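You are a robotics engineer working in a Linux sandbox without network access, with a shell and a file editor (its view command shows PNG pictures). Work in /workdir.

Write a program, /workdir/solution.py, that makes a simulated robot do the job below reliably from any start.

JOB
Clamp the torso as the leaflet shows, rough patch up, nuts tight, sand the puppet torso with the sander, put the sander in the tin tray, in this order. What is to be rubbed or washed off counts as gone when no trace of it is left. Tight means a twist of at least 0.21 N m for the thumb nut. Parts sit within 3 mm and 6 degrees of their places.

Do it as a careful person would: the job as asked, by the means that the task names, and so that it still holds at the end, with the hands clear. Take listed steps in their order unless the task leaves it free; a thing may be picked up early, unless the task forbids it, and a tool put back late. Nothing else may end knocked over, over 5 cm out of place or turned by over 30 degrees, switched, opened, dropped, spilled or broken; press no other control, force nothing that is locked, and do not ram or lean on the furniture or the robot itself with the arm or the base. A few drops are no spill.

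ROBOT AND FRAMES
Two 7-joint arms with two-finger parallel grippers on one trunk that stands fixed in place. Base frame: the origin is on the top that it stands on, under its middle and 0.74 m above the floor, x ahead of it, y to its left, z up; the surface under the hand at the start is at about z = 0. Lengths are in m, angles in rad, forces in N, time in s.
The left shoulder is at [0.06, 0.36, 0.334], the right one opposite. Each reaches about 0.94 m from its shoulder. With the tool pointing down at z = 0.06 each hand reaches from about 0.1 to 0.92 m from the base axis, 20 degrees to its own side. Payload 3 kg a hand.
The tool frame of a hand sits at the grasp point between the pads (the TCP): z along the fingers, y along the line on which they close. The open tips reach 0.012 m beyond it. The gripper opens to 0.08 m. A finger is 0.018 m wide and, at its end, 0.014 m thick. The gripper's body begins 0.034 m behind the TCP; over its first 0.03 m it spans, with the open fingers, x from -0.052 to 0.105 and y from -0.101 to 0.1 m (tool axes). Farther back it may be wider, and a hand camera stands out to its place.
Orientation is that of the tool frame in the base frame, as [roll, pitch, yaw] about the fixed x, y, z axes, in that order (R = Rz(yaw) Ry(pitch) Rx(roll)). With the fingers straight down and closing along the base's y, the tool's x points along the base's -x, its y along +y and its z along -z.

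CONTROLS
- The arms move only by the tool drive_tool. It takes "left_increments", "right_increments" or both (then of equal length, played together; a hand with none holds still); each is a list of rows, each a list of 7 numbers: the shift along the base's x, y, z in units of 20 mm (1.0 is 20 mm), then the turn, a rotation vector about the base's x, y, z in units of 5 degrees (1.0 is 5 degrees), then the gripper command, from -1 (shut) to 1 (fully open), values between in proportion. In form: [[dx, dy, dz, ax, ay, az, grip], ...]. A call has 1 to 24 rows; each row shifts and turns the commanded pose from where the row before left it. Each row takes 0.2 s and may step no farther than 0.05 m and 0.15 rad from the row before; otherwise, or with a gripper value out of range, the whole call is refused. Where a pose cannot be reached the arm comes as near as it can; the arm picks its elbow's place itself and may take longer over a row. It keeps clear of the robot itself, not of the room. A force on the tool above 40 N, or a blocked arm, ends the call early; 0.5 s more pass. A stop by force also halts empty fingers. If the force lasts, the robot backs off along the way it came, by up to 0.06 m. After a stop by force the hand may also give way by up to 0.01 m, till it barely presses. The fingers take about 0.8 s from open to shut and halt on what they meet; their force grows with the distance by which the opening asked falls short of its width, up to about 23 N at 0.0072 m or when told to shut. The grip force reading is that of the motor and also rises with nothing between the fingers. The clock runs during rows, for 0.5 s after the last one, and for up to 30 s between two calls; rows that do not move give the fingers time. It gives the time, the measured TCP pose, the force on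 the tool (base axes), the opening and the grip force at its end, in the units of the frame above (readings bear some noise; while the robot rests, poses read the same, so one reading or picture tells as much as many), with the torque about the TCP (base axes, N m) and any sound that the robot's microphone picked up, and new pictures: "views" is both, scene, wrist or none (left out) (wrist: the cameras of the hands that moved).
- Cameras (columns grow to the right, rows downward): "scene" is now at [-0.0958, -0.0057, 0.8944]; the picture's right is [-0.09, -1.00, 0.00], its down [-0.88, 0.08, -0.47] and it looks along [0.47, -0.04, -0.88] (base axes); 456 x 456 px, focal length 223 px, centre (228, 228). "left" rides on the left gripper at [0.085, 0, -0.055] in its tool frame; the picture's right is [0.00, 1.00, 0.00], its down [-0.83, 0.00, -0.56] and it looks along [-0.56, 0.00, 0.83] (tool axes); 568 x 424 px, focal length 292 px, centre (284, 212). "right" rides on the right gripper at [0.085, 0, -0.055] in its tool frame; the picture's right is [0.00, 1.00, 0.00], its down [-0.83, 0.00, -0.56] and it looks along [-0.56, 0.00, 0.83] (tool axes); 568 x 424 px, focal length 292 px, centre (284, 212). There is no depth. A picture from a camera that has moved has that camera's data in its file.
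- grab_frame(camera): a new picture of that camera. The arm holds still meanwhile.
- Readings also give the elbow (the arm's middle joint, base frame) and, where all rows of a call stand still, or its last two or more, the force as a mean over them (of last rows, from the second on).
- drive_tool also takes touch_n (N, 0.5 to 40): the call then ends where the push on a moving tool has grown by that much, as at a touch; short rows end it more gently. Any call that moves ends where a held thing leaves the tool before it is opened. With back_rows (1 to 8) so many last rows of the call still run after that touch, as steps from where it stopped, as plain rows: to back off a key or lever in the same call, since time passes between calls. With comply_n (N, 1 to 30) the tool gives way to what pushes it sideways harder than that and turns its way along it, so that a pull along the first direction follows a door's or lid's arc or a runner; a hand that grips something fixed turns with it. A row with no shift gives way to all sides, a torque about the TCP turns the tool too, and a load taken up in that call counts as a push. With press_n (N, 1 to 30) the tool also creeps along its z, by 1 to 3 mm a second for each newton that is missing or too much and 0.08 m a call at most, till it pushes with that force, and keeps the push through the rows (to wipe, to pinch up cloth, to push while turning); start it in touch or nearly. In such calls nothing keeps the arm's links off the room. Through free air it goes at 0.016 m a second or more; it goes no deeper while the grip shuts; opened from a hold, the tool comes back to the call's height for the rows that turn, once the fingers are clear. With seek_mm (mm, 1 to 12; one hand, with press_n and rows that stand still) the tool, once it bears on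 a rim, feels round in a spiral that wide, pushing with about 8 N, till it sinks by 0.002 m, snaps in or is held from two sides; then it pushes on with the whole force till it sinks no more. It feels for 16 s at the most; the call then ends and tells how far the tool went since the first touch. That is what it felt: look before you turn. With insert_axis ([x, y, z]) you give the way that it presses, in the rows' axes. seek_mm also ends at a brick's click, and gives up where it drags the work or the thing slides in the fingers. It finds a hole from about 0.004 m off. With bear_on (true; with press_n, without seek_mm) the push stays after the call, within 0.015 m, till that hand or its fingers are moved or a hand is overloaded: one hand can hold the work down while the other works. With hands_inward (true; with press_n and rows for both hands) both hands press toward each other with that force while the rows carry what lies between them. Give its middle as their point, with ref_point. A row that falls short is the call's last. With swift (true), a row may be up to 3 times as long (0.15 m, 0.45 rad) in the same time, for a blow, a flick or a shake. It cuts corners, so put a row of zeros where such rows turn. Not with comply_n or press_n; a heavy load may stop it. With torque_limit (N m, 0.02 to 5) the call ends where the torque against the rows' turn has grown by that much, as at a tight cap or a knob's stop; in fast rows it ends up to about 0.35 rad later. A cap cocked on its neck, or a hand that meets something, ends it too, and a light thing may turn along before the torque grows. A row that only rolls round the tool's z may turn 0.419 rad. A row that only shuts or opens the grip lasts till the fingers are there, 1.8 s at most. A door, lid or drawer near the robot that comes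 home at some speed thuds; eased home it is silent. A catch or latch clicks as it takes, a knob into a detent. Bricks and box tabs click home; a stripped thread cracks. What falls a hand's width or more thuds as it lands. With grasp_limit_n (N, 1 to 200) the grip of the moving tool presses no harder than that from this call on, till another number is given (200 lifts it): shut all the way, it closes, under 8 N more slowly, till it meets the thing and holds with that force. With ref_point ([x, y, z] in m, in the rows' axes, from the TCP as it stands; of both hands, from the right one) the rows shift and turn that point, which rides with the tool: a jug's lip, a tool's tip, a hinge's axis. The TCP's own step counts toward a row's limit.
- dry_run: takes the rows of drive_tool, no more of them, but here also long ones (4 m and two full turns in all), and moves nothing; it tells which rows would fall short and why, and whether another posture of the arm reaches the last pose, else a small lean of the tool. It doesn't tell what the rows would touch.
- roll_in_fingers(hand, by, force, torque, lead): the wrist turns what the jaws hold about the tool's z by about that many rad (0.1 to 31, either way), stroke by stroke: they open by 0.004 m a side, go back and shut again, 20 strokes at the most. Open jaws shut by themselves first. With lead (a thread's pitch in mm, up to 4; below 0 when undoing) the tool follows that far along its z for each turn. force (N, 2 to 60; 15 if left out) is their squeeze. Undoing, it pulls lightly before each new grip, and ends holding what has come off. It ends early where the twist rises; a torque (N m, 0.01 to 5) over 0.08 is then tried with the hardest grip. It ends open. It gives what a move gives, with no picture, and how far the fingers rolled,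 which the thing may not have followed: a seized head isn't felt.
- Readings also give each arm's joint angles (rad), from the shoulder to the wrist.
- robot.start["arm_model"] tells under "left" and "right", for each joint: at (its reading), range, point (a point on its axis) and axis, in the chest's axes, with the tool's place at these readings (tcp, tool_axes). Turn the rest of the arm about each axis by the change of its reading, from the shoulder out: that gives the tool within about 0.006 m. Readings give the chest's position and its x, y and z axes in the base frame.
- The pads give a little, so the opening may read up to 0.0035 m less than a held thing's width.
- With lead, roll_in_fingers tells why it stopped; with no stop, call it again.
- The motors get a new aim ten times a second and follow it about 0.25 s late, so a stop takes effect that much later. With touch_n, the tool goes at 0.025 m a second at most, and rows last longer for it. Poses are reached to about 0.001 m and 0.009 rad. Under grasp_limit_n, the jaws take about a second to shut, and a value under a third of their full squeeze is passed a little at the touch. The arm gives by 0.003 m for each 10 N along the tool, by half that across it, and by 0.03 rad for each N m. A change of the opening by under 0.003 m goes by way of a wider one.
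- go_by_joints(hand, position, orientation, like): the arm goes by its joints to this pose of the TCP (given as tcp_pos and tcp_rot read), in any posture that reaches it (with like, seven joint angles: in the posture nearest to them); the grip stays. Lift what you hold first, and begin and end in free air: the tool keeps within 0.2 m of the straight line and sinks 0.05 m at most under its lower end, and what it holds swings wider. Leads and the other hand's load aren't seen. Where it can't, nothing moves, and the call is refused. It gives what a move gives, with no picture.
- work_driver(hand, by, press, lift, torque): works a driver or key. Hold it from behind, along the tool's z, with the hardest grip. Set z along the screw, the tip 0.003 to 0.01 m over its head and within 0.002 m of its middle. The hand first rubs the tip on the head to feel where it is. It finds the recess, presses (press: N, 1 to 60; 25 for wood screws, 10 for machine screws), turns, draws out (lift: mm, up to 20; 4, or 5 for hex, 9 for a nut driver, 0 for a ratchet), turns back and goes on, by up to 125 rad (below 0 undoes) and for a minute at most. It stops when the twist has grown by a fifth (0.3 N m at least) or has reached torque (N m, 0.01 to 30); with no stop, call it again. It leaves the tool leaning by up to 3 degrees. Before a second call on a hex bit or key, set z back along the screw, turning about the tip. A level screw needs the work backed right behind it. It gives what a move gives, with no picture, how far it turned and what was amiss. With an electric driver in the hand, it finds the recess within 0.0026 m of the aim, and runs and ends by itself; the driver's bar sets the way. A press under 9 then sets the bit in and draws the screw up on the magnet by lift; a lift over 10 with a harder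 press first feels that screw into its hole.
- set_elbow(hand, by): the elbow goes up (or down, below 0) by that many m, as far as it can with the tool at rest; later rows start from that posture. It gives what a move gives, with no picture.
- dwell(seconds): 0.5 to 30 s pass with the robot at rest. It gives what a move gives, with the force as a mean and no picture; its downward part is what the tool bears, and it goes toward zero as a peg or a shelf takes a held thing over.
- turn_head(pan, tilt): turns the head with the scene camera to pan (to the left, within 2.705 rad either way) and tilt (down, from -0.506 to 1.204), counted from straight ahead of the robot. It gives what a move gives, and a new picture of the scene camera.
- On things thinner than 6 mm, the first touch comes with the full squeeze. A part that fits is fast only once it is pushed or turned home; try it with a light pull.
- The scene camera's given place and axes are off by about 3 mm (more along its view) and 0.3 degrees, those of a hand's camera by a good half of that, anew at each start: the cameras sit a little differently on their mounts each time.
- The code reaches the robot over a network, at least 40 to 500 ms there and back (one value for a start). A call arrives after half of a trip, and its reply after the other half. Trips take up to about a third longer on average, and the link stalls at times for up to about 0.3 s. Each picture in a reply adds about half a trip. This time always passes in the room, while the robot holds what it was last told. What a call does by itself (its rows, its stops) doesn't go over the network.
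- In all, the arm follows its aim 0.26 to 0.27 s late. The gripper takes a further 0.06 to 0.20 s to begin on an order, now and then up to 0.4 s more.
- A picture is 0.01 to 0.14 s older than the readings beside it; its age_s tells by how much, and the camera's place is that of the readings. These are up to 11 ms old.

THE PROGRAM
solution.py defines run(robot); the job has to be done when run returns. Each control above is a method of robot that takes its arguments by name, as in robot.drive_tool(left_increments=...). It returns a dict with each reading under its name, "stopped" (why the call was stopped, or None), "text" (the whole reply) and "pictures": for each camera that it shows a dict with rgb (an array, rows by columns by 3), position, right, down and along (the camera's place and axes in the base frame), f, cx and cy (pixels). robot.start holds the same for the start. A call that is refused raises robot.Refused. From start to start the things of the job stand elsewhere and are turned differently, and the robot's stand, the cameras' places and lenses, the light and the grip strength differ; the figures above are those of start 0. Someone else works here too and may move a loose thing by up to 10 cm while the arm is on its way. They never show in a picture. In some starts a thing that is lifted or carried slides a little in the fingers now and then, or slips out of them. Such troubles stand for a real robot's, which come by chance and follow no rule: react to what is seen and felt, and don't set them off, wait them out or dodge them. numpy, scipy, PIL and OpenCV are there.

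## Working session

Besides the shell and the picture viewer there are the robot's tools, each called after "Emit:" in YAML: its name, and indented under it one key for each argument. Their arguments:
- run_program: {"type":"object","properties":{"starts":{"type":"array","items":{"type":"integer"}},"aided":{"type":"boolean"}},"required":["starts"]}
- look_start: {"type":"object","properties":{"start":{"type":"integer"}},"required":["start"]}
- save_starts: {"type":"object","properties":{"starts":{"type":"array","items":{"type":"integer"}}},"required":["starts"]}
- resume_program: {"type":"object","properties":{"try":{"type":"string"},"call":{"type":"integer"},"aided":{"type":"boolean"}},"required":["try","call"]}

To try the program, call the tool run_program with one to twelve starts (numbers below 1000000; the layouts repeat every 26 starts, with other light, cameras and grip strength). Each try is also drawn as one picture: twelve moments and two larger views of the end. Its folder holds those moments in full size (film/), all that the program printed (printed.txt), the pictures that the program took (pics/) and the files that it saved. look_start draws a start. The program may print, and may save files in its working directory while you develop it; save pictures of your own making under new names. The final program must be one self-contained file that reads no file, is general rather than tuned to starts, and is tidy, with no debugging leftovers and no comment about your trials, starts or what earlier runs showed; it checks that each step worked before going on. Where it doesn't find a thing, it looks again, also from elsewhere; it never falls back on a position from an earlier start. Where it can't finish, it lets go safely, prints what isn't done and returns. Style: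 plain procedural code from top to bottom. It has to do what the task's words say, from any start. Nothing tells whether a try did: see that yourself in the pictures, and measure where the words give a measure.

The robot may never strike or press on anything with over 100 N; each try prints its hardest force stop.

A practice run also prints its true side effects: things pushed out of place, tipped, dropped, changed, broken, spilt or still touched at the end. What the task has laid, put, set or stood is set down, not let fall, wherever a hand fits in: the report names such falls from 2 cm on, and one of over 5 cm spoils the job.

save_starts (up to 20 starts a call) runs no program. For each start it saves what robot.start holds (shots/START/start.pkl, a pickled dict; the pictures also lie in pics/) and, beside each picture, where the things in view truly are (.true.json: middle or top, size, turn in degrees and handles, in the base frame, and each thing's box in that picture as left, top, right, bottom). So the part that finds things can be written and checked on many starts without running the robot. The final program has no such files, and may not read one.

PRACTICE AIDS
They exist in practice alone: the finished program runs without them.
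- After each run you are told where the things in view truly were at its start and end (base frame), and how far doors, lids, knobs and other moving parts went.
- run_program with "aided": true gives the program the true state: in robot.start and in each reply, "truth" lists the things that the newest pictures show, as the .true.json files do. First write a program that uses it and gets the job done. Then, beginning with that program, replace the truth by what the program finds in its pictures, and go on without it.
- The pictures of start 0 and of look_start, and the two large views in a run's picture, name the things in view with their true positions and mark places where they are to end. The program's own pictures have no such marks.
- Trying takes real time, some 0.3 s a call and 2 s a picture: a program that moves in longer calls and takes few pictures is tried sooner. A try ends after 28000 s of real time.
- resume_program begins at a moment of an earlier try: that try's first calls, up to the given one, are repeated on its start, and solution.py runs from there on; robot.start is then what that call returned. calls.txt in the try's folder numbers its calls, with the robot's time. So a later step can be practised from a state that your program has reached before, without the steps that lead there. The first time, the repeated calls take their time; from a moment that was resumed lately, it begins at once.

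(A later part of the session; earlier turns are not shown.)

```bash
cd /workdir && sed -n 520,1000p solution.py
```

```text
        if seen.any():
            seen[seen] = ~hidden_by(shape, apply(inverse(T), eye), apply(inverse(T), points[seen]))
    return seen


def outline(shape, T, view, others=(), spacing=4.0):
    """Points on the edges that the view should show: edge numbers and places along them."""
    eye = apply(inverse(T), camera_pose(view)[:3, 3])
    facing = ((eye - shape['vertices'][shape['faces'][:, 0]]) * shape['normals']).sum(1)[shape['beside']] > 0
    chosen = np.flatnonzero((facing[:, 0] != facing[:, 1]) | (shape['sharp'] & facing[:, 0]))
    ends = project(view, apply(T, shape['vertices']))[shape['edges'][chosen]]
    run = np.r_[0, np.cumsum(np.minimum(np.linalg.norm(ends[:, 1] - ends[:, 0], axis=1), 600))]
    marks = np.arange(spacing / 2, run[-1], max(spacing, run[-1] / 600))
    which = np.searchsorted(run, marks) - 1
    edge, along = chosen[which], (marks - run[which]) / (run[which + 1] - run[which])
    points = edge_points(shape, edge, along)
    seen = in_sight(view, apply(T, points), others)
    if seen.any():
        seen[seen] = ~hidden_by(shape, eye, points[seen])
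    return edge[seen], along[seen]


def edge_points(shape, edge, along):
    ends = shape['vertices'][shape['edges'][edge]]
    return ends[:, 0] + along[:, None] * (ends[:, 1] - ends[:, 0])


def match_edges(shape, T, view, edge, along, reach):
    """Looks across each outline point for the picture's edge: its pixel, the normal and how clear it is."""
    pixels = project(view, apply(T, edge_points(shape, edge, along)))
    tangent = unit(project(view, apply(T, edge_points(shape, edge, along + 0.01))) - pixels)
    normal = tangent[:, ::-1] * [1, -1]
    steps = np.arange(-reach - 1, reach + 1.01, 0.5)
    grid = pixels[:, None, None] + steps[:, None, None] * normal[:, None, None] + np.array([[-1.2], [0], [1.2]]) * tangent[:, None, None]
    profile = sample(view['tones'], grid).mean(2)
    slope = profile[:, 2:] - profile[:, :-2]
    grey = slope.mean(2, keepdims=True)
    strength = np.sqrt(grey[..., 0] ** 2 + 4 * ((slope - grey) ** 2).sum(2))
    middle = strength[:, 1:-1]
    peaks = (middle >= strength[:, :-2]) & (middle > strength[:, 2:])
    best = (peaks * np.sqrt(middle) * np.exp(-0.5 * (steps[2:-2] / reach) ** 2)).argmax(1)
    rows = np.arange(len(best))
    left, top, right = (strength[rows, best + k] for k in range(3))
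    offset = steps[2:-2][best] + 0.25 * (left - right) / np.minimum(left - 2 * top + right, -1e-6)
    clarity = np.clip((top - 0.015) / 0.05, 0, 1) * peaks[rows, best]
    return pixels + np.clip(offset, -reach - 1, reach + 1)[:, None] * normal, normal, clarity


def fit(shape, T, views, freedom, reaches=(8, 5, 3, 2, 1.5), others=(), camera_freedom=None):
    """Moves the shape till its edges lie on those in the views. Returns its pose and the share of edges found.

    freedom is the spread allowed for the three shifts and three turns in the shape's own axes. With camera_freedom
    the error in the camera's given pose is fitted as well.
    """
    camera = views[0]['camera']
    spread = np.r_[freedom, np.zeros(6) if camera_freedom is None else camera_freedom]
    start, error = T, state['camera_error'][camera]
    x, share = np.zeros(12), 0.0

    def misses(x, matches):
        placed, shift = start @ pose(*(x * spread)[:6].reshape(2, 3)), pose(*(x * spread)[6:].reshape(2, 3))
        return np.concatenate([((project(view, apply(placed, points), view['given'] @ error @ shift if view['camera'] == camera else None)
                                 - pixels) * normal).sum(1) for view, points, pixels, normal, _ in matches])

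    for reach in reaches:
        matches = []
        for view in views:
            edge, along = outline(shape, T, view, others)
            if len(edge):
                matches.append((view, edge_points(shape, edge, along), *match_edges(shape, T, view, edge, along, reach)))
        if sum(len(match[1]) for match in matches) < 12:
            return T, 0.0
        clarity = np.concatenate([match[4] for match in matches])
        miss = misses(x, matches)
        J = np.stack([(misses(x + 1e-3 * step, matches) - miss) / 1e-3 if free else 0 * miss
                      for step, free in zip(np.eye(12), spread)], 1)
        step = np.zeros(12)
        for _ in range(6):
            weight = clarity / (1 + ((miss + J @ step) / (0.35 * reach)) ** 2) ** 2
            step = np.linalg.solve(J.T @ (J * weight[:, None]) + np.eye(12), -J.T @ (weight * miss) - x)
        x = x + step
        share = np.mean((np.abs(miss + J @ step) < 1.0) * np.minimum(1, 2 * clarity))
        T = start @ pose(*(x * spread)[:6].reshape(2, 3))
        state['camera_error'][camera] = error @ pose(*(x * spread)[6:].reshape(2, 3))
    return T, share


# ---------------------------------------------------------------- the things of the job (shapes in mm)

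def star(z, radius, lobes=0.0):
    angle = np.arange(36) * np.pi / 18
    reach = radius + lobes * np.cos(6 * angle)
    return np.stack([reach * np.cos(angle), reach * np.sin(angle), np.full(36, z)], 1)


def holes(z):
    return [[ring(z, 4.55, 0, y), ring(z + 0.05, 4.55, 0, y)] for y in (-42, 42)]


FINGER = solid([[(-11.5, y0, z), (11.5, y0, z), (11.5, y1, z), (-11.5, y1, z)]
                for z, y0, y1 in [(-45, 0, 30), (-13, 0, 21), (13, 0, 16)]])
PALM = solid(beam(0, 50, [(-100, -80, -34), (100, -80, -34)]))
TORSO_STATIONS = [(-78, 29), (-76.5, 30), (-70, 30), (-65.3, 25), (-34, 25), (-30, 27.6), (-14, 29), (3, 37.4), (8.5, 39),
                  (38.5, 39), (47.5, 33), (52.5, 18)]
SHAPES = dict(
    jig=solid(beam(0, 220, [(-72, 0, 18), (72, 0, 18)]),
              beam(71.3, 20, [(y, 18, z) for y, z in notch(30, 11.7, 51.5, -11.5)]),
              *[[ring(18, 3.8, -45, y), ring(90.7, 3.8, -45, y), ring(92, 3.2, -45, y)] for y in (-42, 42)],
              *[[ring(18, 4, x, y, 10), ring(19.3, 4, x, y, 10)] for x in (-96, 96) for y in (-60, 60)]),
    cradle=solid(beam(0, 26, [(y, 0, z) for y, z in notch(58, 25.6, 34, -15.3, 5.3)]), *holes(34)),
    bar=solid(beam(0, 26, [(y, z, 26) for y, z in notch(58, 26.7, 0, 14.8, 3.9)]), *holes(26)),
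    torso=solid([oval(x, half, 0.6 * half, 3) for x, half in TORSO_STATIONS], [oval(52, 11, 11), oval(78, 11, 11)]),
    nut=solid([star(0.3, 8.8), star(4.8, 8.8), star(5.7, 14.1, 1.47), star(6.7, 15.1, 1.47), star(14.3, 15.1, 1.47),
               star(15.8, 14.4, 1.47), star(16.5, 12.8, 1.47), star(17, 6)], *[[ring(z, 4.1), ring(z + 0.05, 4.1)] for z in (0, 17)]),
    sander=solid([rounded(0, 41.2, 69, 3.5), rounded(27.5, 41.2, 68.4, 3.5), rounded(30, 39.5, 66.7, 3), rounded(31.5, 34, 61, 2)]),
    tray=solid([rounded(0, 118, 103, 9), rounded(18, 123, 108, 10.5)]),
    rest=solid(beam(0, 166, [(-32, 0, 7), (32, 0, 7)]), beam(-49, 23.5, [(-32, 7, 14.5), (32, 7, 14.5)]),
               beam(67, 15.7, [(y, 7, z) for y, z in notch(30, 12, 27, -9, 20)])),
    leaflet=solid([[(x, y, z) for y, z in ((0, 0), (150, 265), (190, 0))] for x in (-210, 210)]))

SYMMETRY = dict(cradle=2, bar=2, torso=1, nut=6, sander=2, tray=2)
# The ways in which a part may lie, as turns from upright (degrees). With each go the holds on it from above:
# their headings (degrees), the width between the fingers and the range of places over the part's middle (mm).
LIES = dict(
    cradle=[((0, 0, 0), (90, -90), 26, (0, 0, 20), (0, 46, 24)),
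            ((0, 180, 0), (90, -90), 26, (0, 30, 18), (0, 48, 26)),
            ((0, -90, 0), (90, -90), 34, (0, 36, 16), (0, 50, 23))],
    bar=[((0, 0, 0), (90, -90), 26, (0, 0, 17), (0, 46, 23)),
         ((0, 180, 0), (90, -90), 26, (0, 34, 16), (0, 48, 22)),
         ((0, -90, 0), (90, -90), 26, (0, 36, 16), (0, 50, 23))],
    sander=[((0, 0, 0), (90, -90), 42, (0, 0, 18), (0, 22, 26)),
            ((0, 180, 0), (90, -90), 42, (0, 8, 18), (0, 26, 28)),
            ((0, -90, 0), (90, -90), 31, (0, 8, 24), (0, 28, 38)),
            ((90, 0, 0), (0, 180), 31, (0, 0, 54), (0, 0, 66))],
    torso=[((0, 0, 0), (0, 180), 58, (-52, 0, 26), (-23, 0, 30)),
           ((180, 0, 0), (0, 180), 52, (-60, 0, 22), (-42, 0, 30)),
           ((90, 0, 0), (0, 180), 46, (20, 0, 49), (36, 0, 56))],
    nut=[((0, 0, 0), range(0, 360, 60), 30, (0, 0, 14), (0, 0, 18)),
         ((0, 180, 0), range(30, 360, 60), 30, (0, 0, 14), (0, 0, 17)),
         ((0, -90, 0), (90, -90), 17, (0, 0, 18), (0, 0, 28))])


def kind_of(name):
    return name.split()[-1]


def shape_of(name):
    return SHAPES[kind_of(name)]


def lying(name, turn=(0, 0, 0)):
    """The pose of the thing turned by so many degrees, on the bench with its middle over the origin."""
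    turned = pose(turn=np.radians(turn))
    points = apply(turned, shape_of(name)['vertices'])
    return pose(-np.r_[(points.min(0) + points.max(0))[:2] / 2, points[:, 2].min()]) @ turned


def lie_of(name, T):
    """The entry of LIES that comes nearest to the pose."""
    return max(LIES[kind_of(name)], key=lambda lie: lying(name, lie[0])[2, :3] @ T[2, :3])


def moved(shape, T):
    return {**shape, 'vertices': apply(T, shape['vertices']), 'normals': shape['normals'] @ T[:3, :3].T}


def load_points(hand):
    """Points of what the hand holds, in the tool's frame."""
    if hand not in state['held']:
        return np.zeros((0, 3))
    name, in_hand = state['held'][hand]
    return apply(in_hand, shape_of(name)['vertices'][::7])


# ---------------------------------------------------------------- finding things in pictures

# Colours against that of the bench, as logarithms of red over green and of green over blue, and their spreads.
TINTS = dict(bench=(0, 0, 0.07, 0.1), jig=(0.035, -0.06, 0.045, 0.05), cradle=(0.18, 0.12, 0.065, 0.11), sander=(0.115, 0.135, 0.06, 0.08),
             bar=(-0.65, -0.02, 0.33, 0.3), nut=(-0.14, -0.27, 0.13, 0.15), tray=(-0.14, -0.26, 0.1, 0.12),
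             torso=(-0.025, 0.015, 0.06, 0.07), rest=(-0.025, 0.015, 0.06, 0.07), paper=(0.29, -0.21, 0.12, 0.12))
FLAT = (0.01, 0.01, 0, 0, 0, 0.1)
TILTED = (0.01, 0.01, 0.006, 0.1, 0.1, 0.1)
SEEN, CLEARLY_SEEN = 0.6, 0.75
TURNED_OVER = pose(turn=(np.pi, 0, 0))


def colour_logs(view):
    return np.log(cv2.GaussianBlur(view['rgb'].astype(np.float32), (0, 0), 0.7) + 4)


def bench_tint(view):
    """The commonest colour on the bench in a wide view, which gives away the camera's colour cast."""
    tints = -np.diff(colour_logs(view))[::6, ::6]
    points = point_at_height(view, 6 * np.argwhere(np.ones(tints.shape[:2]))[:, ::-1], 0)
    on_bench = on_open_bench(view, points) if 'tool' in view else np.linalg.norm(points - (0.22, -0.05, 0), axis=1) < 0.25
    tints = tints.reshape(-1, 2)[on_bench if on_bench.any() else ...]
    return tints[np.exp(-(cdist(tints, tints) / 0.04) ** 2).sum(1).argmax()]


def likeness(view, kind):
    """For each pixel, from 0 to 1, how much it has the colour of that kind of thing."""
    def nearness(tint, red, green, red_spread, green_spread):
        return np.exp(-(((tint - [red, green]) / [red_spread, green_spread]) ** 2).sum(-1) ** 2).astype(np.float32)

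    logs = colour_logs(view)
    tint, bench = -np.diff(logs), state['bench tint'][view['camera']]
    for _ in range(3):
        bench = np.average(tint[::4, ::4], (0, 1), np.dstack([nearness(tint[::4, ::4], *bench, 0.08, 0.1) + 1e-9] * 2))
    like = nearness(tint - bench, *TINTS[kind])
    if kind in ('nut', 'torso', 'rest'):
        wood = nearness(tint - bench, *TINTS['bench']) + 1e-3
        span = int(0.25 * view['f'] / camera_pose(view)[2, 3]) | 1
        brighter = logs[..., 1] - cv2.blur(wood * logs[..., 1], (span, span)) / cv2.blur(wood, (span, span))
        like *= np.clip(0.8 - 4 * brighter if kind == 'nut' else 0.1 + 3.5 * brighter, 0, 1)
    return like


def top_view(view, image, frame, xs, ys):
    """The image laid out on the bench, on a grid in the frame's axes: rows along x, columns along y."""
    grid = np.stack([*np.meshgrid(xs, ys, indexing='ij'), np.zeros((len(xs), len(ys)))], -1)
    return cv2.remap(image, project(view, apply(frame, grid)).astype(np.float32), None, cv2.INTER_LINEAR)


def find_bench(view):
    """The bench's edges as (point, inward normal): the far one, then the right, the near and the left one."""
    grid = np.arange(-1.3, 1.3, 0.005)
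    wood = ndimage.binary_opening(top_view(view, likeness(view, 'bench'), np.eye(4), grid, grid) > 0.3, iterations=2)
    labels = ndimage.label(wood)[0]
    bench = labels == np.bincount(labels[wood], minlength=2).argmax()
    if not 8000 < bench.sum() < 60000:
        return None
    rim = grid[np.argwhere(bench & ~ndimage.binary_erosion(bench))]
    best, edges = 0, None
    for angle in np.arange(-0.5, np.pi / 2 - 0.5, 0.004):
        normals = -np.array([(np.cos(a), np.sin(a), 0) for a in angle - np.arange(4) * np.pi / 2])
        depths = normals[:, :2] @ rim.T
        levels = depths.min(1, keepdims=True) + np.arange(0, 0.05, 0.002)
        votes = np.exp(-((depths[:, None] - levels[..., None]) / 0.005) ** 2).sum(2)
        if votes.max(1).sum() > best:
            best, edges = votes.max(1).sum(), list(zip(levels[range(4), votes.argmax(1), None] * normals, normals))
    return edges


def find_leaflet(view):
    """The leaflet stands against the far wall; its pose is that of the middle of its lower edge."""
    point, normal = state['edges'][0]
    frame = flat_pose(*point, np.arctan2(normal[0], -normal[1]))
    xs, ys = np.arange(-1, 1, 0.005), np.arange(-0.35, 0, 0.005)
    wood = top_view(view, likeness(view, 'bench'), frame, xs, ys)
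    along = ndimage.uniform_filter1d(wood, 84, 0)
    score = np.roll(along, 3, 1) - np.roll(along, -3, 1) + np.roll(np.roll(wood, 47, 0) + np.roll(wood, -47, 0), -3, 1) / 4
    i, j = np.unravel_index(score[:, 3:-3].argmax(), score[:, 3:-3].shape)
    T, share = fit(SHAPES['leaflet'], frame @ pose((xs[i], ys[j + 3], 0)), [view], (0.03, 0.03, 0, 0, 0, 0.1))
    return T if share > 0.35 else None


def others_than(name):
    """Shapes and poses of all the other known things."""
    poses = {**state['things'], **{key: tool_pose(hand) @ in_hand for hand, (key, in_hand) in state['held'].items()}}
    return [(shape_of(key), T) for key, T in poses.items() if key != name]


def room_around(points, names):
    """How far each row of points stays from the named things."""
    room = np.full(len(points), 1.0)
    for name in names:
        local = apply(inverse(state['things'][name]), points)
        for low, high in shape_of(name)['boxes']:
            room = np.minimum(room, np.maximum(low - local, local - high).max(2).min(1))
    return room


def on_open_bench(view, points):
    """Which points lie over the bench, hidden neither by the leaflet nor by the robot."""
    eye = camera_pose(view)[:3, 3]
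    good = in_sight(view, points, [(SHAPES['leaflet'], state['leaflet'])])
    for point, normal in state['edges']:
        good &= (points - point) @ normal > 0.01
    balls = [MAST_BALLS]
    for hand in HANDS:
        centres, radii = arm_balls(hand, view['postures'][hand])
        balls.append(np.c_[centres[0], 0.8 * radii][:6 if hand == view['camera'] else None])
    balls = np.vstack(balls)
    balls = balls[np.linalg.norm(balls[:, :3] - eye, axis=1) > 0.15]
    rays = (points - eye)[:, None]
    nearest = np.clip((rays * (balls[:, :3] - eye)).sum(2) / (rays ** 2).sum(2), 0, 1)
    return good & (np.linalg.norm(eye + nearest[..., None] * rays - balls[:, :3], axis=2) > balls[:, 3]).all(1)


def surface_points(shape, count=120):
    """Points just within the shape's surface, and points on a level ring round it."""
    random = state['random']
    corners = shape['vertices'][shape['faces']]
    areas = np.linalg.norm(np.cross(corners[:, 1] - corners[:, 0], corners[:, 2] - corners[:, 0]), axis=1)
    faces = random.choice(len(areas), count, p=areas / areas.sum())
    inside = (corners[faces] * random.dirichlet(np.ones(3), count)[..., None]).sum(1) - 0.001 * shape['normals'][faces]
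    angle = np.linspace(0, 2 * np.pi, 400, endpoint=False)
    ways = np.stack([np.cos(angle), np.sin(angle), 0 * angle], 1)
    rim = shape['vertices'][(ways @ shape['vertices'].T).argmax(1)] * [1, 1, 0] + 0.008 * ways + inside.mean(0) * UP
    run = np.r_[0, np.cumsum(np.linalg.norm(np.diff(rim, axis=0), axis=1))]
    return inside, np.stack([np.interp(np.linspace(0, run[-1], count // 2), run, values) for values in rim.T], 1)


def colour_score(view, like, points, poses):
    """How fully the colour fills the thing at each pose, less how much it reaches beyond it."""
    inside, around = (sample(like, project(view, apply(poses, group))).mean(1) for group in points)
    return inside - around


def likely_poses(name, view, like, points):
    """A few distinct poses, lying on the bench, that suit the colours in the view."""
    random = state['random']
    height = 0.005 if name == 'torso' else 0.0
    pixels = np.argwhere(ndimage.grey_erosion(like, 3) > 0.35)[:, ::-1]
    if not len(pixels):
        return []
    spots = point_at_height(view, random.choice(pixels, 6000), height + points[0][:, 2].mean())
    beneath = ('jig', 'tray', 'rest') if name in state['disturbed'] else {'torso': ['rest'], 'rest': ['torso']}.get(name, ())
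    solid_things = state['things'].keys() - {name, *beneath}
    spots = spots[on_open_bench(view, spots) & (room_around(spots[:, None] * [1, 1, 0] + 0.004 * UP, solid_things) > 0.002)]
    places = np.c_[spots[:, :2], random.uniform(-np.pi, np.pi, len(spots))]
    size = np.linalg.norm(points[1], axis=1).max()
    for spread, kept in ((0.008, 24), (0.005, 12), (0.003, 8), (0.0015, 6), (0, 5)):
        if not len(places):
            return []
        poses = np.tile(pose((0, 0, height)), (len(places), 1, 1))
        poses[:, :2, 3], poses[:, :3, :3] = places[:, :2], Rotation.from_rotvec(places[:, 2:] * UP).as_matrix()
        score, best = colour_score(view, like, points, poses), []
        while len(best) < kept and score.max() > 0.1:
            best.append(score.argmax())
            score[np.linalg.norm(poses[:, :2, [0, 3]] - poses[best[-1], :2][:, [0, 3]], axis=1) @ [size, 1] < 0.4 * size] = 0
        places = (places[best] + random.normal(0, 1, (80, len(best), 3)) * [spread, spread, spread / size]).reshape(-1, 3)
    return poses[best]


def chest_points(torso, step=0.5):
    x, y = np.meshgrid(np.arange(0, 50, step), np.arange(-29, 29, step), indexing='ij')
    half = np.interp(x, *np.array(TORSO_STATIONS).T)
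    z = 0.6 * half * np.maximum(0, 1 - np.abs(y / half) ** 3) ** (1 / 3)
    return apply(torso, np.stack([x, y, z], -1) / 1000)


def rough_area(view, torso):
    """The area of the dark specks on the torso's chest, in square millimetres."""
    chest = cv2.GaussianBlur(sample(view['tones'], project(view, chest_points(torso))).mean(2), (0, 0), 1.5)
    dips = np.minimum(ndimage.grey_closing(chest, (17, 1)), ndimage.grey_closing(chest, (1, 17))) - chest
    return np.count_nonzero(dips[10:-10, 10:-10] > 0.03) / 4


def sole_redness(view, sander):
    """How red the view is where it should show the sander's paper."""
    points = apply(sander, [(x, y, 0.0007) for x in np.linspace(-0.0205, 0.0205, 9) for y in np.linspace(-0.034, 0.034, 15)])
    points = points[in_sight(view, points, [(SHAPES['sander'], sander)])]
    return (sample(view['tones'], project(view, points)) @ [1, -2, 1]).mean() if len(points) else -0.1


def is_other_way_round(name, view, T):
    """The sander and the torso keep their outlines when turned over, but the paper and the patch give it away."""
    if name == 'sander':
        return sole_redness(view, T) < sole_redness(view, T @ pose((0, 0, 0.0315)) @ TURNED_OVER)
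    if name != 'torso' or abs(T[2, 2]) < 0.7:
        return False
    face_up = T if T[2, 2] > 0 else T @ TURNED_OVER
    if in_sight(view, chest_points(face_up, 5)[2:-1, 2:-1].reshape(-1, 3)).all():
        return (rough_area(view, face_up) > 40) != (T[2, 2] > 0)
    return name not in state['things'] or state['things'][name][2, 2] * T[2, 2] < 0


def search_lie(name, view, like, lie, freedom, hints):
    """Looks for the thing as it lies in one way. Returns how well it was seen, from 0 to 1, and its pose."""
    shape = moved(shape_of(name), lie)
    points = surface_points(shape)
    others = [(shape_of(key), tool_pose(hand) @ in_hand) for hand, (key, in_hand) in state['held'].items()]
    if name == 'rest' and 'torso' in state['things']:
        others.append((SHAPES['torso'], state['things']['torso']))

    def rate(T):
        reach = max(3, 0.009 * view['f'] / np.linalg.norm(camera_pose(view)[:3, 3] - T[:3, 3]))
        T, share = fit(shape, T, [view], freedom, np.geomspace(reach, 1.5, 7), others)
        sunk = apply(T, shape['vertices'])[:, 2].min() < -0.005
        if name in state['disturbed'] and (sunk or is_other_way_round(name, view, T @ lie)):
            share *= 0.7
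        colour = colour_score(view, like, points, T[None])[0]
        return share * min(1, colour / 0.4) * min(1, 0.15 + on_open_bench(view, apply(T, points[0])).mean()), T

    best = max(map(rate, [*likely_poses(name, view, like, points), *hints]), key=lambda result: result[0], default=(0, np.eye(4)))
    if 0.3 < best[0] < 0.9:
        nudges = [flat_pose(*nudge) for nudge in ((0.013, 0, 0, 0), (-0.013, 0, 0, 0), (0, 0.013, 0, 0), (0, -0.013, 0, 0), (0, 0, 0, np.pi))]
        best = max([best, *(rate(best[1] @ nudge) for nudge in nudges)], key=lambda result: result[0])
    return best[0], best[1] @ lie


def search(name, view, expected=None):
    """Looks for the thing anywhere in the view. Returns how well it was seen, from 0 to 1, and its pose.

    A part that has been disturbed is looked for in all its lies, and then also aslant on top of something.
    """
    like = likeness(view, kind_of(name))
    if name not in state['disturbed']:
        upright, freedom = (lying(name), TILTED) if name == 'torso' else (np.eye(4), FLAT)
        return search_lie(name, view, like, upright, freedom, [] if expected is None else [expected @ inverse(upright)])
    if name == 'sander':
        like = np.maximum(like, likeness(view, 'paper'))
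    hints = [] if expected is None else [expected @ inverse(lying(name, lie_of(name, expected)[0]))]
    for freedom in (TILTED,) if name == 'torso' else (FLAT, TILTED):
        found = [search_lie(name, view, like, lying(name, lie[0]), freedom, hints) for lie in LIES[kind_of(name)]]
        best = max(found, key=lambda result: result[0])
        if best[0] > CLEARLY_SEEN:
            break
    return best


# ---------------------------------------------------------------- grasps

# Width between the fingers (mm), and the places (mm), headings (degrees) and penalties of the holds for working with a part.
# The shallow hold near one end lets the palm pass over the studs.
WORKING_HOLDS = dict(
    cradle=(26, [((0, 36 * end, 36), 90 * end * way, 0.75 * (1 - way)) for end in (1, -1) for way in (1, -1)]),
    bar=(26, [((0, 36 * end, 27), 90 * end * way, 0.75 * (1 - way)) for end in (1, -1) for way in (1, -1)]),
    torso=(58, [((-23, 0, 7), 0, 0), ((-23, 0, 7), 180, 1)]),
    nut=(30, [((0, 0, 14), heading, 0) for heading in range(0, 360, 60)]),
    sander=(42, [((0, 0, 21), heading, 0) for heading in (90, -90)]))
# How far (degrees) the hand may be askew and tilted sideways when it fetches a part out of a tight spot.
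PLAY = dict(cradle=(42, 8), bar=(42, 10), torso=(22, 14), nut=(30, 0), sander=(30, 10))
HAND_BOXES = np.array([[(-21, -101, -100), (21, 101, -34)], [(-53, -18, -80), (-20, 18, -41)],
                       [(20, -19, -90), (106, 19, -47)], [(-55, -55, -250), (55, 55, -100)]]) / 1000
BODY_POINTS = np.array([(x, y, z) for xs, ys, z in ((range(-20, 21, 10), range(-100, 101, 10), -34),
                                                    (range(-52, -20, 11), range(-18, 19, 9), -41),
                                                    (range(69, 106, 9), range(-18, 19, 9), -47)) for x in xs for y in ys]) / 1000


def working_grasps(name, leans=(0,)):
    """The tool's poses in the part's frame, the openings to come with and the penalties."""
    width, holds = WORKING_HOLDS[kind_of(name)]
    tools = np.array([tool_down(np.array(spot) / 1000, np.radians(heading), lean) for spot, heading, _ in holds for lean in leans])
    return tools, np.full(len(tools), width / 1000 + 0.018), np.array([hold[2] + abs(lean) for hold in holds for lean in leans], float)


def room_between(tools, width, other_tool, other_width):
    """The room between a hand at each of the tool poses and the other hand, as they come to hold the same part."""
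    def boxes(width):
        fingers = [np.sort([(-0.0105, side * width / 2, low), (0.0105, side * (width / 2 + thick), high)], 0)
                   for side in (1, -1) for low, high, thick in ((-0.034, -0.01, 0.035), (-0.01, 0.012, 0.027))]
        return np.concatenate([HAND_BOXES, fingers]) - [[0, 0, 0.05], [0, 0, 0]]

    def gaps(fixed, moving, T):
        halves = np.ptp(moving, axis=1) / 2 @ np.abs(T[:, :3, :3]).transpose(0, 2, 1)
        apart = np.abs(apply(T, moving.mean(1))[:, None] - fixed.mean(1)[:, None])
        return (apart - halves[:, None] - np.ptp(fixed, axis=1)[:, None] / 2).max(3)

    own, others, T = boxes(width), boxes(other_width), inverse(other_tool) @ tools
    return np.maximum(gaps(others, own, T), gaps(own, others, inverse(T)).transpose(0, 2, 1)).min((1, 2))


def handing_costs(name, tools, width):
    """The grasps by which the other hand could take the part over, and their costs: a row for each, a column for each tool."""
    _, headings, upright_width, first, last = LIES[kind_of(name)][0]
    spot = np.array([last[0], last[1], (first[2] + last[2]) / 2]) / 1000
    grasps = inverse(lying(name)) @ [tool_down(spot * (1, side, 1), np.radians(heading), lean)
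                                     for side in (1, -1) for heading in headings for lean in (0, -0.3, 0.3)]
    room = np.array([room_between(tools, width, grasp, upright_width / 1000) for grasp in grasps])
    return grasps, np.where(room < 0.002, np.inf, 6 * np.maximum(0, 1 - room / 0.025) + 10 * grasps[:, 2, 2:3] + 10)


def fetching_grasps(name, count=2500):
    """Like working_grasps, with the hand askew and leaning in all sorts of ways. On a toppled part they leave room for the other hand."""
    turn, headings, width, first, last = lie_of(name, state['things'][name])
    (most_skew, most_tilt), random = PLAY[kind_of(name)], state['random']
    skew, lean, tilt = np.radians(random.uniform([-most_skew, -50, -most_tilt], [most_skew, 25, most_tilt], (count, 3))).T
    heading = np.radians(random.choice(headings, count)) + skew
    spots = random.uniform(first, last, (count, 3)) * random.choice([(1, 1, 1), (1, -1, 1)], count) / 1000
    tools = inverse(lying(name, turn)) @ [pose(spots[i], (0, 0, heading[i])) @ pose(turn=(tilt[i], 0, 0)) @ tool_down((0, 0, 0), 0, lean[i])
                                          for i in range(count)]
    openings = np.minimum(0.08, (width + 20 * np.abs(np.sin(skew))) / np.cos(skew) / 1000 + 0.018)
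    penalties = 3 * np.abs(skew) + 1.5 * np.abs(lean) + 7 * np.abs(tilt)
    if any(turn):
        penalties += handing_costs(name, np.array([squared_up(name, tool) for tool in tools]), width / 1000)[1].min(0)
    return tools, openings, penalties


def crowding(name, tools, openings):
```

```bash
cd /workdir && sed -n 1000,1400p solution.py
```

```text
def crowding(name, tools, openings):
    """A cost for how near the hand comes to the table and to the things on it when it takes the named one."""
    body = apply(tools, BODY_POINTS)
    fingers = np.array([(x, side * y, z, side) for x in (-0.01, 0, 0.01) for side in (1, -1)
                        for y, z in ((0, 0.012), (0.015, 0.012), (0.022, -0.013))])
    fingers = apply(tools, fingers[:, :3] + openings[:, None, None] / 2 * fingers[:, 3:] * [0, 1, 0])
    room = np.minimum(room_around(body, state['things']), body[:, :, 2].min(1) - 0.005)
    beside = np.minimum(room_around(fingers, [key for key in state['things'] if key != name]), fingers[:, :, 2].min(1) + 0.004)
    cost = 3 * np.maximum(0, 1 - room / 0.01) ** 2 + 3 * np.maximum(0, 1 - beside / 0.005) ** 2
    return np.where((room < 0.003) | (beside < 0.001), np.inf, cost)


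def hand_tightness(hand, tools):
    return tightness(*ball_clearances(hand, apply(tools, HAND_BALLS[:, :3]), HAND_BALLS[:, 3]))


def approach(tool):
    return [backed(tool, SAFE_HEIGHT + 0.01), tool]


def rate_grasps(hand, name, grasps):
    """The cost of taking the part by each of the grasps; only the most promising ones are worked out."""
    tools, openings, penalties = grasps
    tools = state['things'][name] @ tools
    penalties = penalties + np.maximum(crowding(name, tools, openings), crowding(name, tools @ pose((0, 0, -0.03)), openings))
    for failed in state['failed grasps']:
        on_same_spot = np.linalg.norm(tools[:, :3, 3] - failed[:3, 3], axis=1) < 0.02
        penalties += on_same_spot * (4 * (np.abs(tools[:, :3, 1] @ failed[:3, 1]) > 0.8) + 6 * (tools[:, :3, 0] @ failed[:3, 0] > 0.92))
    guess = penalties + hand_tightness(hand, tools)
    cost = np.full(len(tools), np.inf)
    for count, jitter in ((40, 2.5), (120, 8)):
        tried = [i for i in np.argsort(guess + state['random'].uniform(0, jitter, len(tools)))[:count] if np.isfinite(guess[i])]
        if tried and cost.min() > 6:
            cost[tried] = penalties[tried] + postures(hand, [approach(T) for T in tools[tried]])[1].min(1)
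            guess[tried] = np.inf
    return cost


def carrying_route(name, goal, grasp):
    """Tool poses from a safe height down to where the part is at the goal."""
    lowest = apply(goal, shape_of(name)['vertices'])[:, 2].min()
    return [raised(goal @ grasp, max(0.03, SAFE_HEIGHT + 0.005 - lowest)), goal @ grasp]


def rate_goals(hand, name, tools, goals):
    """For each grasp, the cost of bringing the part to the easiest of the goals."""
    routes = [carrying_route(name, goal, tool) for tool in tools for goal in goals]
    return postures(hand, routes)[1].reshape(len(tools), -1).min(1)


def best_grasp(name, grasps, goal_lists=()):
    """The cheapest grasp with which one goal of each list is reached: (cost, hand, tool in the part's frame, opening)."""
    choices = []
    for hand in HANDS:
        cost = rate_grasps(hand, name, grasps)
        for goals, most in zip(goal_lists, (np.inf, 3.0)):
            fit_ones = np.isfinite(cost)
            if fit_ones.any():
                cost[fit_ones] += np.minimum(most, rate_goals(hand, name, grasps[0][fit_ones], goals))
        choices.append((cost.min(), hand, grasps[0][cost.argmin()], grasps[1][cost.argmin()]))
    return min(choices, key=lambda choice: choice[0])


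def squared_up(name, tool):
    """The tool's pose in the part's frame once the jaws have centred the part and turned it flat to their pads."""
    axes = np.hstack(working_grasps(name)[0][:, :3, :3]).T
    sides = np.vstack([axes, -axes])
    side, middle = sides[(sides @ tool[:3, 1]).argmax()], UP * shape_of(name)['vertices'][:, 2].max() / 2 * (name != 'torso')
    turn = Rotation.align_vectors([side], [tool[:3, 1]])[0].as_rotvec()
    return pose(tool[:3, 3] - side * (side @ (tool[:3, 3] - middle)), turn) @ pose(turn=turn_of(tool))


# ---------------------------------------------------------------- looking round

# Places over the bench to look down on: x and y in the leaflet's frame, and the camera's distance.
VIEWPOINTS = np.array([(0, -0.25, 0.42), (-0.33, -0.17, 0.42), (0.28, -0.2, 0.42), (0.1, -0.42, 0.32), (-0.2, -0.42, 0.32),
                       (0.14, -0.13, 0.32), (-0.14, -0.13, 0.32), (0.38, -0.02, 0.32), (0.38, -0.35, 0.32),
                       (-0.42, 0.02, 0.32), (-0.46, -0.35, 0.32)])


def look(robot, camera):
    keep(robot.dwell(seconds=0.5))
    view = make_view(robot.grab_frame(camera=camera), camera)
    if camera not in state['bench tint']:
        state['bench tint'][camera] = bench_tint(view)
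    return view


def look_down_on(robot, point, distance, hands=HANDS, facing=None, lean=0.4):
    """A view of the point from whichever hand can get above it, or None."""
    turns = np.arange(-6, 6) * np.pi / 6
    penalties = np.abs(np.sin(turns)) if facing is None else 4 * np.abs(turns)
    yaws = turns + (yaw_of(state['leaflet']) + np.pi / 2 if facing is None else facing)
    routes = [[viewing_pose(point, distance, yaw, lean)] for yaw in yaws]
    for hand in by_ease(state['held'] or hands, routes):
        if begin_route(robot, hand, routes, penalties) is not None:
            return look(robot, hand)
    return None


def survey_room(robot):
    """Finds the bench, the walls along its far and right edges, and the leaflet."""
    view = make_view(robot.start, 'scene')
    for pan, tilt in ((0, 1.1), (-0.4, 1.0), (0.4, 1.0), (0, 0.8)):
        state['bench tint']['scene'] = bench_tint(view)
        state['edges'] = find_bench(view)
        state['leaflet'] = find_leaflet(view) if state['edges'] else None
        if state['leaflet'] is not None:
            return
        view = make_view(keep(robot.turn_head(pan=pan, tilt=tilt)), 'scene')
    raise Setback('the bench with the leaflet was not found')


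def find(robot, names):
    """Looks over the bench from one place after another till the named things are found."""
    points = apply(state['leaflet'], VIEWPOINTS * [1, 1, 0])
    stops = list(zip(points, VIEWPOINTS[:, 2]))
    if len(names) == 1 and names[0] in state['last places']:
        last = state['last places'][names[0]] * [1, 1, 0]
        stops = [(last, 0.36), *sorted(stops, key=lambda stop: np.linalg.norm(stop[0] - last))]
    views, scores = [], dict.fromkeys(names, 0.0)
    for number, stop in enumerate(stops):
        views.append(look_down_on(robot, *stop))
        if len(names) > 1 and number < 2:
            continue
        for name in names:
            for view in 2 * views:
                score, T = search(name, view) if view and scores[name] < 0.9 else (0, None)
                if score > max(SEEN, scores[name]):
                    scores[name], state['things'][name] = score, T
        views = []
        if min(score for name, score in scores.items() if name != 'rest') > (CLEARLY_SEEN if number < 4 else SEEN):
            return
    raise Setback('not found: ' + ', '.join(name for name in names if name not in state['things']))


def forget(name):
    state['last places'][name] = state['things'].pop(name)[:3, 3]
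    if kind_of(name) in LIES:
        state['disturbed'].add(name)


def calibrate(robot, hand):
    """Works out from three views of the jig how the hand's camera sits on its mount."""
    jig, facing = state['things']['jig'], yaw_of(state['leaflet']) + np.pi / 2
    views = [look_down_on(robot, apply(jig, (-0.01, 0, 0.03)), 0.25, [hand], facing + turn, lean)
             for turn, lean in ((-1.0, 0.15), (0, 0.3), (1.0, 0.15))]
    views = [view for view in views if view]
    if views:
        jig, share = fit(SHAPES['jig'], jig, views, FLAT, others=others_than('jig'), camera_freedom=[0.002] * 3 + [0.004] * 3)
        if share > SEEN:
            state['things']['jig'] = state['calibrated'][hand] = jig


def equivalents(name, T):
    """The poses in which the part looks the same."""
    count = SYMMETRY[kind_of(name)]
    return [T @ flat_pose(0, 0, 0, 2 * np.pi * k / count) for k in range(count)]


def is_near(A, B, distance, angle):
    return np.all(np.array(gap_between(A, B)) < (distance, angle))


def look_again(name, view):
    """Finds the thing anew in a view from close by. Returns whether it is about where it was."""
    expected = state['things'][name]
    score, T = search(name, view, expected)
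    if score < 0.5:
        forget(name)
        return False
    same_way_up = [twin for twin in equivalents(name, T) if twin[2, :3] @ T[2, :3] > 0.6]
    state['things'][name] = min(same_way_up, key=lambda T: gap_between(T, expected)[1])
    return is_near(state['things'][name], expected, 0.012, 0.2)


def measure_nut(hand, view):
    """Finds how far the held nut has slid along its axis; sideways the grasp tells more than the picture does."""
    name, in_hand = state['held'][hand]
    expected, small = view['tool'] @ in_hand, shrunk(view, 2)
    starts = [expected @ flat_pose(0, 0, z, yaw) for z in (0, -0.005, 0.005, -0.01, 0.01) for yaw in (0, 0.35, -0.35)]
    fits = [fit(SHAPES['nut'], start, [small], (0.001, 0.001, 0.004, 0, 0, 0.3), (6, 4, 3, 2, 1.5)) for start in starts]
    T, share = max(fits, key=lambda result: result[1])
    slid = (inverse(expected) @ T)[2, 3]
    if share > SEEN and abs(slid) > 0.0015:
        state['held'][hand] = name, in_hand @ pose((0, 0, slid))
    return share > 0.4


def measure_load(hand, view):
    """Finds how the held part sits in the fingers, where it may have slid and swung. Returns whether it was seen."""
    name, in_hand = state['held'][hand]
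    if kind_of(name) == 'nut':
        return measure_nut(hand, view)
    shape, freedom, small = shape_of(name), (0.004, 0.004, 0.004, 0.1, 0.1, 0.1), shrunk(view, 4)
    expected, fits = view['tool'] @ in_hand, []

    def merit(result):
        return result[1] - np.dot(gap_between(result[0], expected), (2, 0.2))

    for shifts, turns, enough in (([0], [0], 0.92), ((-0.01, -0.005, 0, 0.005, 0.01), (-0.3, -0.1, 0.1, 0.3), 0.84),
                                  ((-0.015, 0, 0.015), (-0.9, -0.7, -0.5, 0, 0.5, 0.7, 0.9), SEEN)):
        slides = [pose((x, 0, z), (0, turn, 0)) for x in shifts for z in {0, shifts[-1] / 2} for turn in turns]
        fits += [fit(shape, view['tool'] @ slid @ in_hand, [small], freedom, (8, 6, 4, 3, 2, 1.5)) for slid in slides]
        fits.sort(key=merit, reverse=True)
        if merit(fits[0]) > enough and (len(fits) > 1 or is_near(fits[0][0], expected, 0.002, 0.04)):
            finer = [(*fit(shape, T, [view], freedom, (6, 4, 3, 2, 1.5)), share) for T, share in fits[:10]]
            state['held'][hand] = name, inverse(view['tool']) @ max(finer, key=lambda result: merit(result) + result[2])[0]
            return True
    return False


# ---------------------------------------------------------------- taking things and putting them down

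OPEN_BENCH = (0.45, 0)
STAND_OFF = pose((0, 0, -0.13))


def load_pose(hand):
    return tool_pose(hand) @ state['held'][hand][1]


def rise(robot, hand, height, way=raised):
    """Lifts the tool to that height, straight up or backed along its axis."""
    aim = state['aim'][hand]
    if aim[2, 3] < height and slide(robot, hand, way(aim, height - aim[2, 3])):
        keep(robot.dwell(seconds=1.0))
        raise Setback(f'the {hand} hand was stopped on its way up')


def pick_up(robot, hand, name, grasp, opening):
    """Grips the part and lifts it. Returns False if it turns out to lie elsewhere."""
    target = state['things'][name] @ grasp
    if begin_route(robot, hand, [approach(target)]) is None:
        raise Setback(f'the {hand} arm found no way to the {name}')
    set_grip(robot, hand, opening)
    far = look(robot, hand)
    if not look_again(name, far):
        return False
    T = state['things'][name]
    freedom = FLAT if np.allclose(T[2], (0, 0, 1, 0)) else TILTED
    go(robot, hand, backed(T @ grasp, 0.045))
    near = look(robot, hand)
    now, share = fit(shape_of(name), T, [near], freedom)
    if share < SEEN or not is_near(now, T, 0.005, 0.12):
        forget(name)
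    if name not in state['things'] or name in state['disturbed'] and not look_again(name, near):
        rise(robot, hand, target[2, 3] + SAFE_HEIGHT, backed)
        return False
    T = state['things'][name] = fit(shape_of(name), now, [far, near], freedom, (3, 2, 1.5))[0]
    if slide(robot, hand, T @ grasp, 0.005, touch_n=6) and not is_near(tool_pose(hand), T @ grasp, 0.003, 0.1):
        state['failed grasps'].append(T @ grasp)
        raise Setback(f'the hand met something on its way down to the {name}')
    go(robot, hand, T @ grasp)
    set_grip(robot, hand, 0)
    if abs(finger_gap(hand) - lie_of(name, T)[2] / 1000) > 0.012:
        state['failed grasps'].append(T @ grasp)
        raise Setback(f'the fingers did not close on the {name}')
    state['failed grasps'] = []
    state['held'][hand] = name, inverse(squared_up(name, inverse(state['things'].pop(name)) @ tool_pose(hand)))
    rise(robot, hand, tool_pose(hand)[2, 3] + SAFE_HEIGHT + 0.005, backed)
    measure_load(hand, look(robot, hand))
    return True


def drag_out(robot, name):
    """Draws a part that no hand can grip towards the open bench with the shut fingertips."""
    T, random = state['things'][name], state['random']
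    points = apply(T, surface_points(shape_of(name), 400)[0])
    shifts = np.array([0.045 * np.array([np.cos(angle), np.sin(angle), 0]) for angle in np.arange(16) * np.pi / 8])
    moved = points + shifts[:, None]
    room = np.minimum(*ball_clearances('left', moved, 0)) + 5 * np.minimum(0.01, room_around(moved, state['things'].keys() - {name, 'rest'}))
    shift = shifts[np.argmax(room - 0.4 * np.linalg.norm(T[:2, 3] + shifts[:, :2] - OPEN_BENCH, axis=1))]
    spots = random.choice(points[points[:, 2] > points[:, 2].max() - 0.003], 1500)
    tools = np.array([tool_down(spot, random.uniform(-np.pi, np.pi), random.uniform(-0.5, 0.4)) @ pose((0, 0, -0.012)) for spot in spots])
    cost = crowding(name, tools, np.zeros(len(tools))) + hand_tightness('left', tools) + 50 * np.linalg.norm(spots - T[:3, 3], axis=1)
    best = np.argsort(cost + random.uniform(0, 3, len(cost)))[:80]
    routes = [[*approach(tool), pose(shift) @ tool] for tool in tools[best]]
    forget(name)
    for hand in by_ease(HANDS, routes):
        number = begin_route(robot, hand, routes, cost[best])
        if number is not None:
            set_grip(robot, hand, 0)
            go(robot, hand, backed(routes[number][1], 0.02))
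            if slide(robot, hand, backed(routes[number][1], -0.008), 0.003, touch_n=2):
                drive(robot, hand, [STILL] * 2 + [(shift / 12, np.zeros(3))] * 12, press_n=4)
            rise(robot, hand, SAFE_HEIGHT + 0.03, backed)
            return
    raise Setback(f'no hand gets at the {name} where it lies')


def meeting_poses(giver, held_by, taken_by, count=80):
    """Poses in the air at which one hand can offer a part to the other, and what they cost the other."""
    random = state['random']
    poses = np.tile(np.eye(4), (20000, 1, 1))
    poses[:, :3, :3] = Rotation.from_quat(random.normal(size=(len(poses), 4))).as_matrix()
    poses[:, :3, 3] = random.uniform((0.3, -0.12, 0.2), (0.58, 0.12, 0.36), (len(poses), 3))
    giving, taking = poses @ held_by, poses @ taken_by
    across = unit(giving[:, :3, 2] - taking[:, :3, 2])[:, 1] * (-1 if giver == 'left' else 1)
    lowest = np.minimum(*(apply(tools, HAND_CORNERS)[:, :, 2].min(1) for tools in (giving, taking)))
    poses = poses[(across > 0.75) & (np.maximum(giving[:, 2, 2], taking[:, 2, 2]) < 0.15) & (lowest > SAFE_HEIGHT)]
    cost = hand_tightness(giver, poses @ held_by) + hand_tightness(other(giver), poses @ taken_by) + 5 * poses[:, 2, 3]
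    best = np.argsort(cost + random.uniform(0, 1, len(cost)))[:count]
    routes = [[T @ taken_by @ STAND_OFF, T @ taken_by] for T in poses[best]]
    return poses[best], postures(other(giver), routes)[1].min(1) + 5 * poses[best, 2, 3]


def hand_over(robot, giver):
    """Passes a part that was picked up toppled to the other hand, which takes it by its upper side. Returns that hand."""
    taker, (name, in_hand) = other(giver), state['held'][giver]
    grasps, cost = handing_costs(name, inverse(in_hand)[None], finger_gap(giver))
    grasp, width = grasps[cost.argmin()], LIES[kind_of(name)][0][2] / 1000
    if not np.isfinite(cost.min()):
        raise Setback(f'there is no room for the other hand on the {name}')
    poses, costs = meeting_poses(giver, inverse(in_hand), grasp)
    if begin_route(robot, giver, [[T @ inverse(in_hand), T @ inverse(in_hand) @ STAND_OFF] for T in poses], costs) is None:
        raise Setback(f'the {giver} arm found no way to offer the {name}')
    if not measure_load(giver, look(robot, giver)):
        raise Setback(f'the {name} is not seen in the fingers as it should be')
    target = load_pose(giver) @ grasp
    q, cost = postures(taker, [[target @ STAND_OFF, target]])
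    if not any(travel(robot, taker, target @ STAND_OFF, q[0, i]) for i in np.argsort(cost[0])[:6] if np.isfinite(cost[0, i])):
        raise Setback(f'the {taker} arm found no way to the {name}')
    set_grip(robot, taker, width + 0.018)
    leaving = taker
    try:
        if slide(robot, taker, target, 0.01, touch_n=5) or not go(robot, taker, target):
            raise Setback(f'the {taker} hand does not get round the {name}')
        set_grip(robot, taker, 0)
        if abs(finger_gap(taker) - width) > 0.012:
            raise Setback(f'the fingers did not close on the {name}')
        state['held'] = {taker: (name, inverse(squared_up(name, inverse(load_pose(giver)) @ tool_pose(taker))))}
        state['working'], leaving = taker, giver
    finally:
        set_grip(robot, leaving, finger_gap(leaving) + 0.014)
        slide(robot, leaving, state['aim'][leaving] @ STAND_OFF)
    return taker


def take(robot, name, grasps, *goal_lists):
    """Takes the part so that it can be brought to its goals, fetching it out of a tight spot first. Returns the hand."""
    fetched = 0
    for _ in range(10):
        if name not in state['things']:
            find(robot, [name])
        toppled = any(lie_of(name, state['things'][name])[0])
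        choice = working = (np.inf, None, None, None) if toppled else best_grasp(name, grasps, goal_lists)
        if working[0] > 4 + 3 * fetched:
            fetching = best_grasp(name, fetching_grasps(name))
            choice = fetching if fetching[0] + 2 + 3 * fetched < working[0] else working
        cost, hand, grasp, opening = choice
        if not np.isfinite(cost) or len(state['failed grasps']) >= 3:
            state['failed grasps'] = []
            drag_out(robot, name)
            continue
        for needed in (other(hand), hand) if toppled else (hand,):
            if needed not in state['calibrated']:
                calibrate(robot, needed)
        if pick_up(robot, hand, name, grasp, opening):
            if choice is working:
                return hand
            set_aside(robot, hand_over(robot, hand) if toppled else hand, grasps, goal_lists)
            fetched += 1
    raise Setback(f'the {name} could not be taken')


def carry(robot, hand, goals, penalties=0.0, spin=0.0):
    """Brings the held part over the easiest of the goals. Returns that goal."""
    name, in_hand = state['held'][hand]
    number = begin_route(robot, hand, [carrying_route(name, goal, inverse(in_hand)) for goal in goals], penalties, spin)
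    if number is None:
        raise Setback(f'the {hand} arm found no way to bring the {name}')
    return goals[number]


def bring_to(robot, hand, T):
    """Puts the held part at the pose, through free air close by."""
    if not go(robot, hand, T @ inverse(state['held'][hand][1])):
        keep(robot.dwell(seconds=1.0))
        raise Setback(f'the {hand} hand could not get into place')


def lower(robot, hand, drop, force=4):
    """Lowers the tool gently till it has sunk by drop or bears on something. Returns how far it sank."""
    start = state['aim'][hand]
    slide(robot, hand, raised(start, -drop), 0.003, touch_n=force)
    return start[2, 3] - tool_pose(hand)[2, 3]


def let_go(robot, hand, goal):
    """Leaves the part at the goal: opens the fingers a little and lifts the hand clear."""
    state['things'][state['held'].pop(hand)[0]] = goal
    set_grip(robot, hand, finger_gap(hand) + 0.014)
    rise(robot, hand, max(tool_pose(hand)[2, 3] + 0.06, SAFE_HEIGHT + 0.025))


def set_down(robot, hand, goal):
    """Sets the part, which hangs over the goal, down on it."""
    bring_to(robot, hand, raised(goal, 0.025))
    if lower(robot, hand, 0.035, 3) < 0.015:
        raise Setback('the place to set it down is not free')
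```

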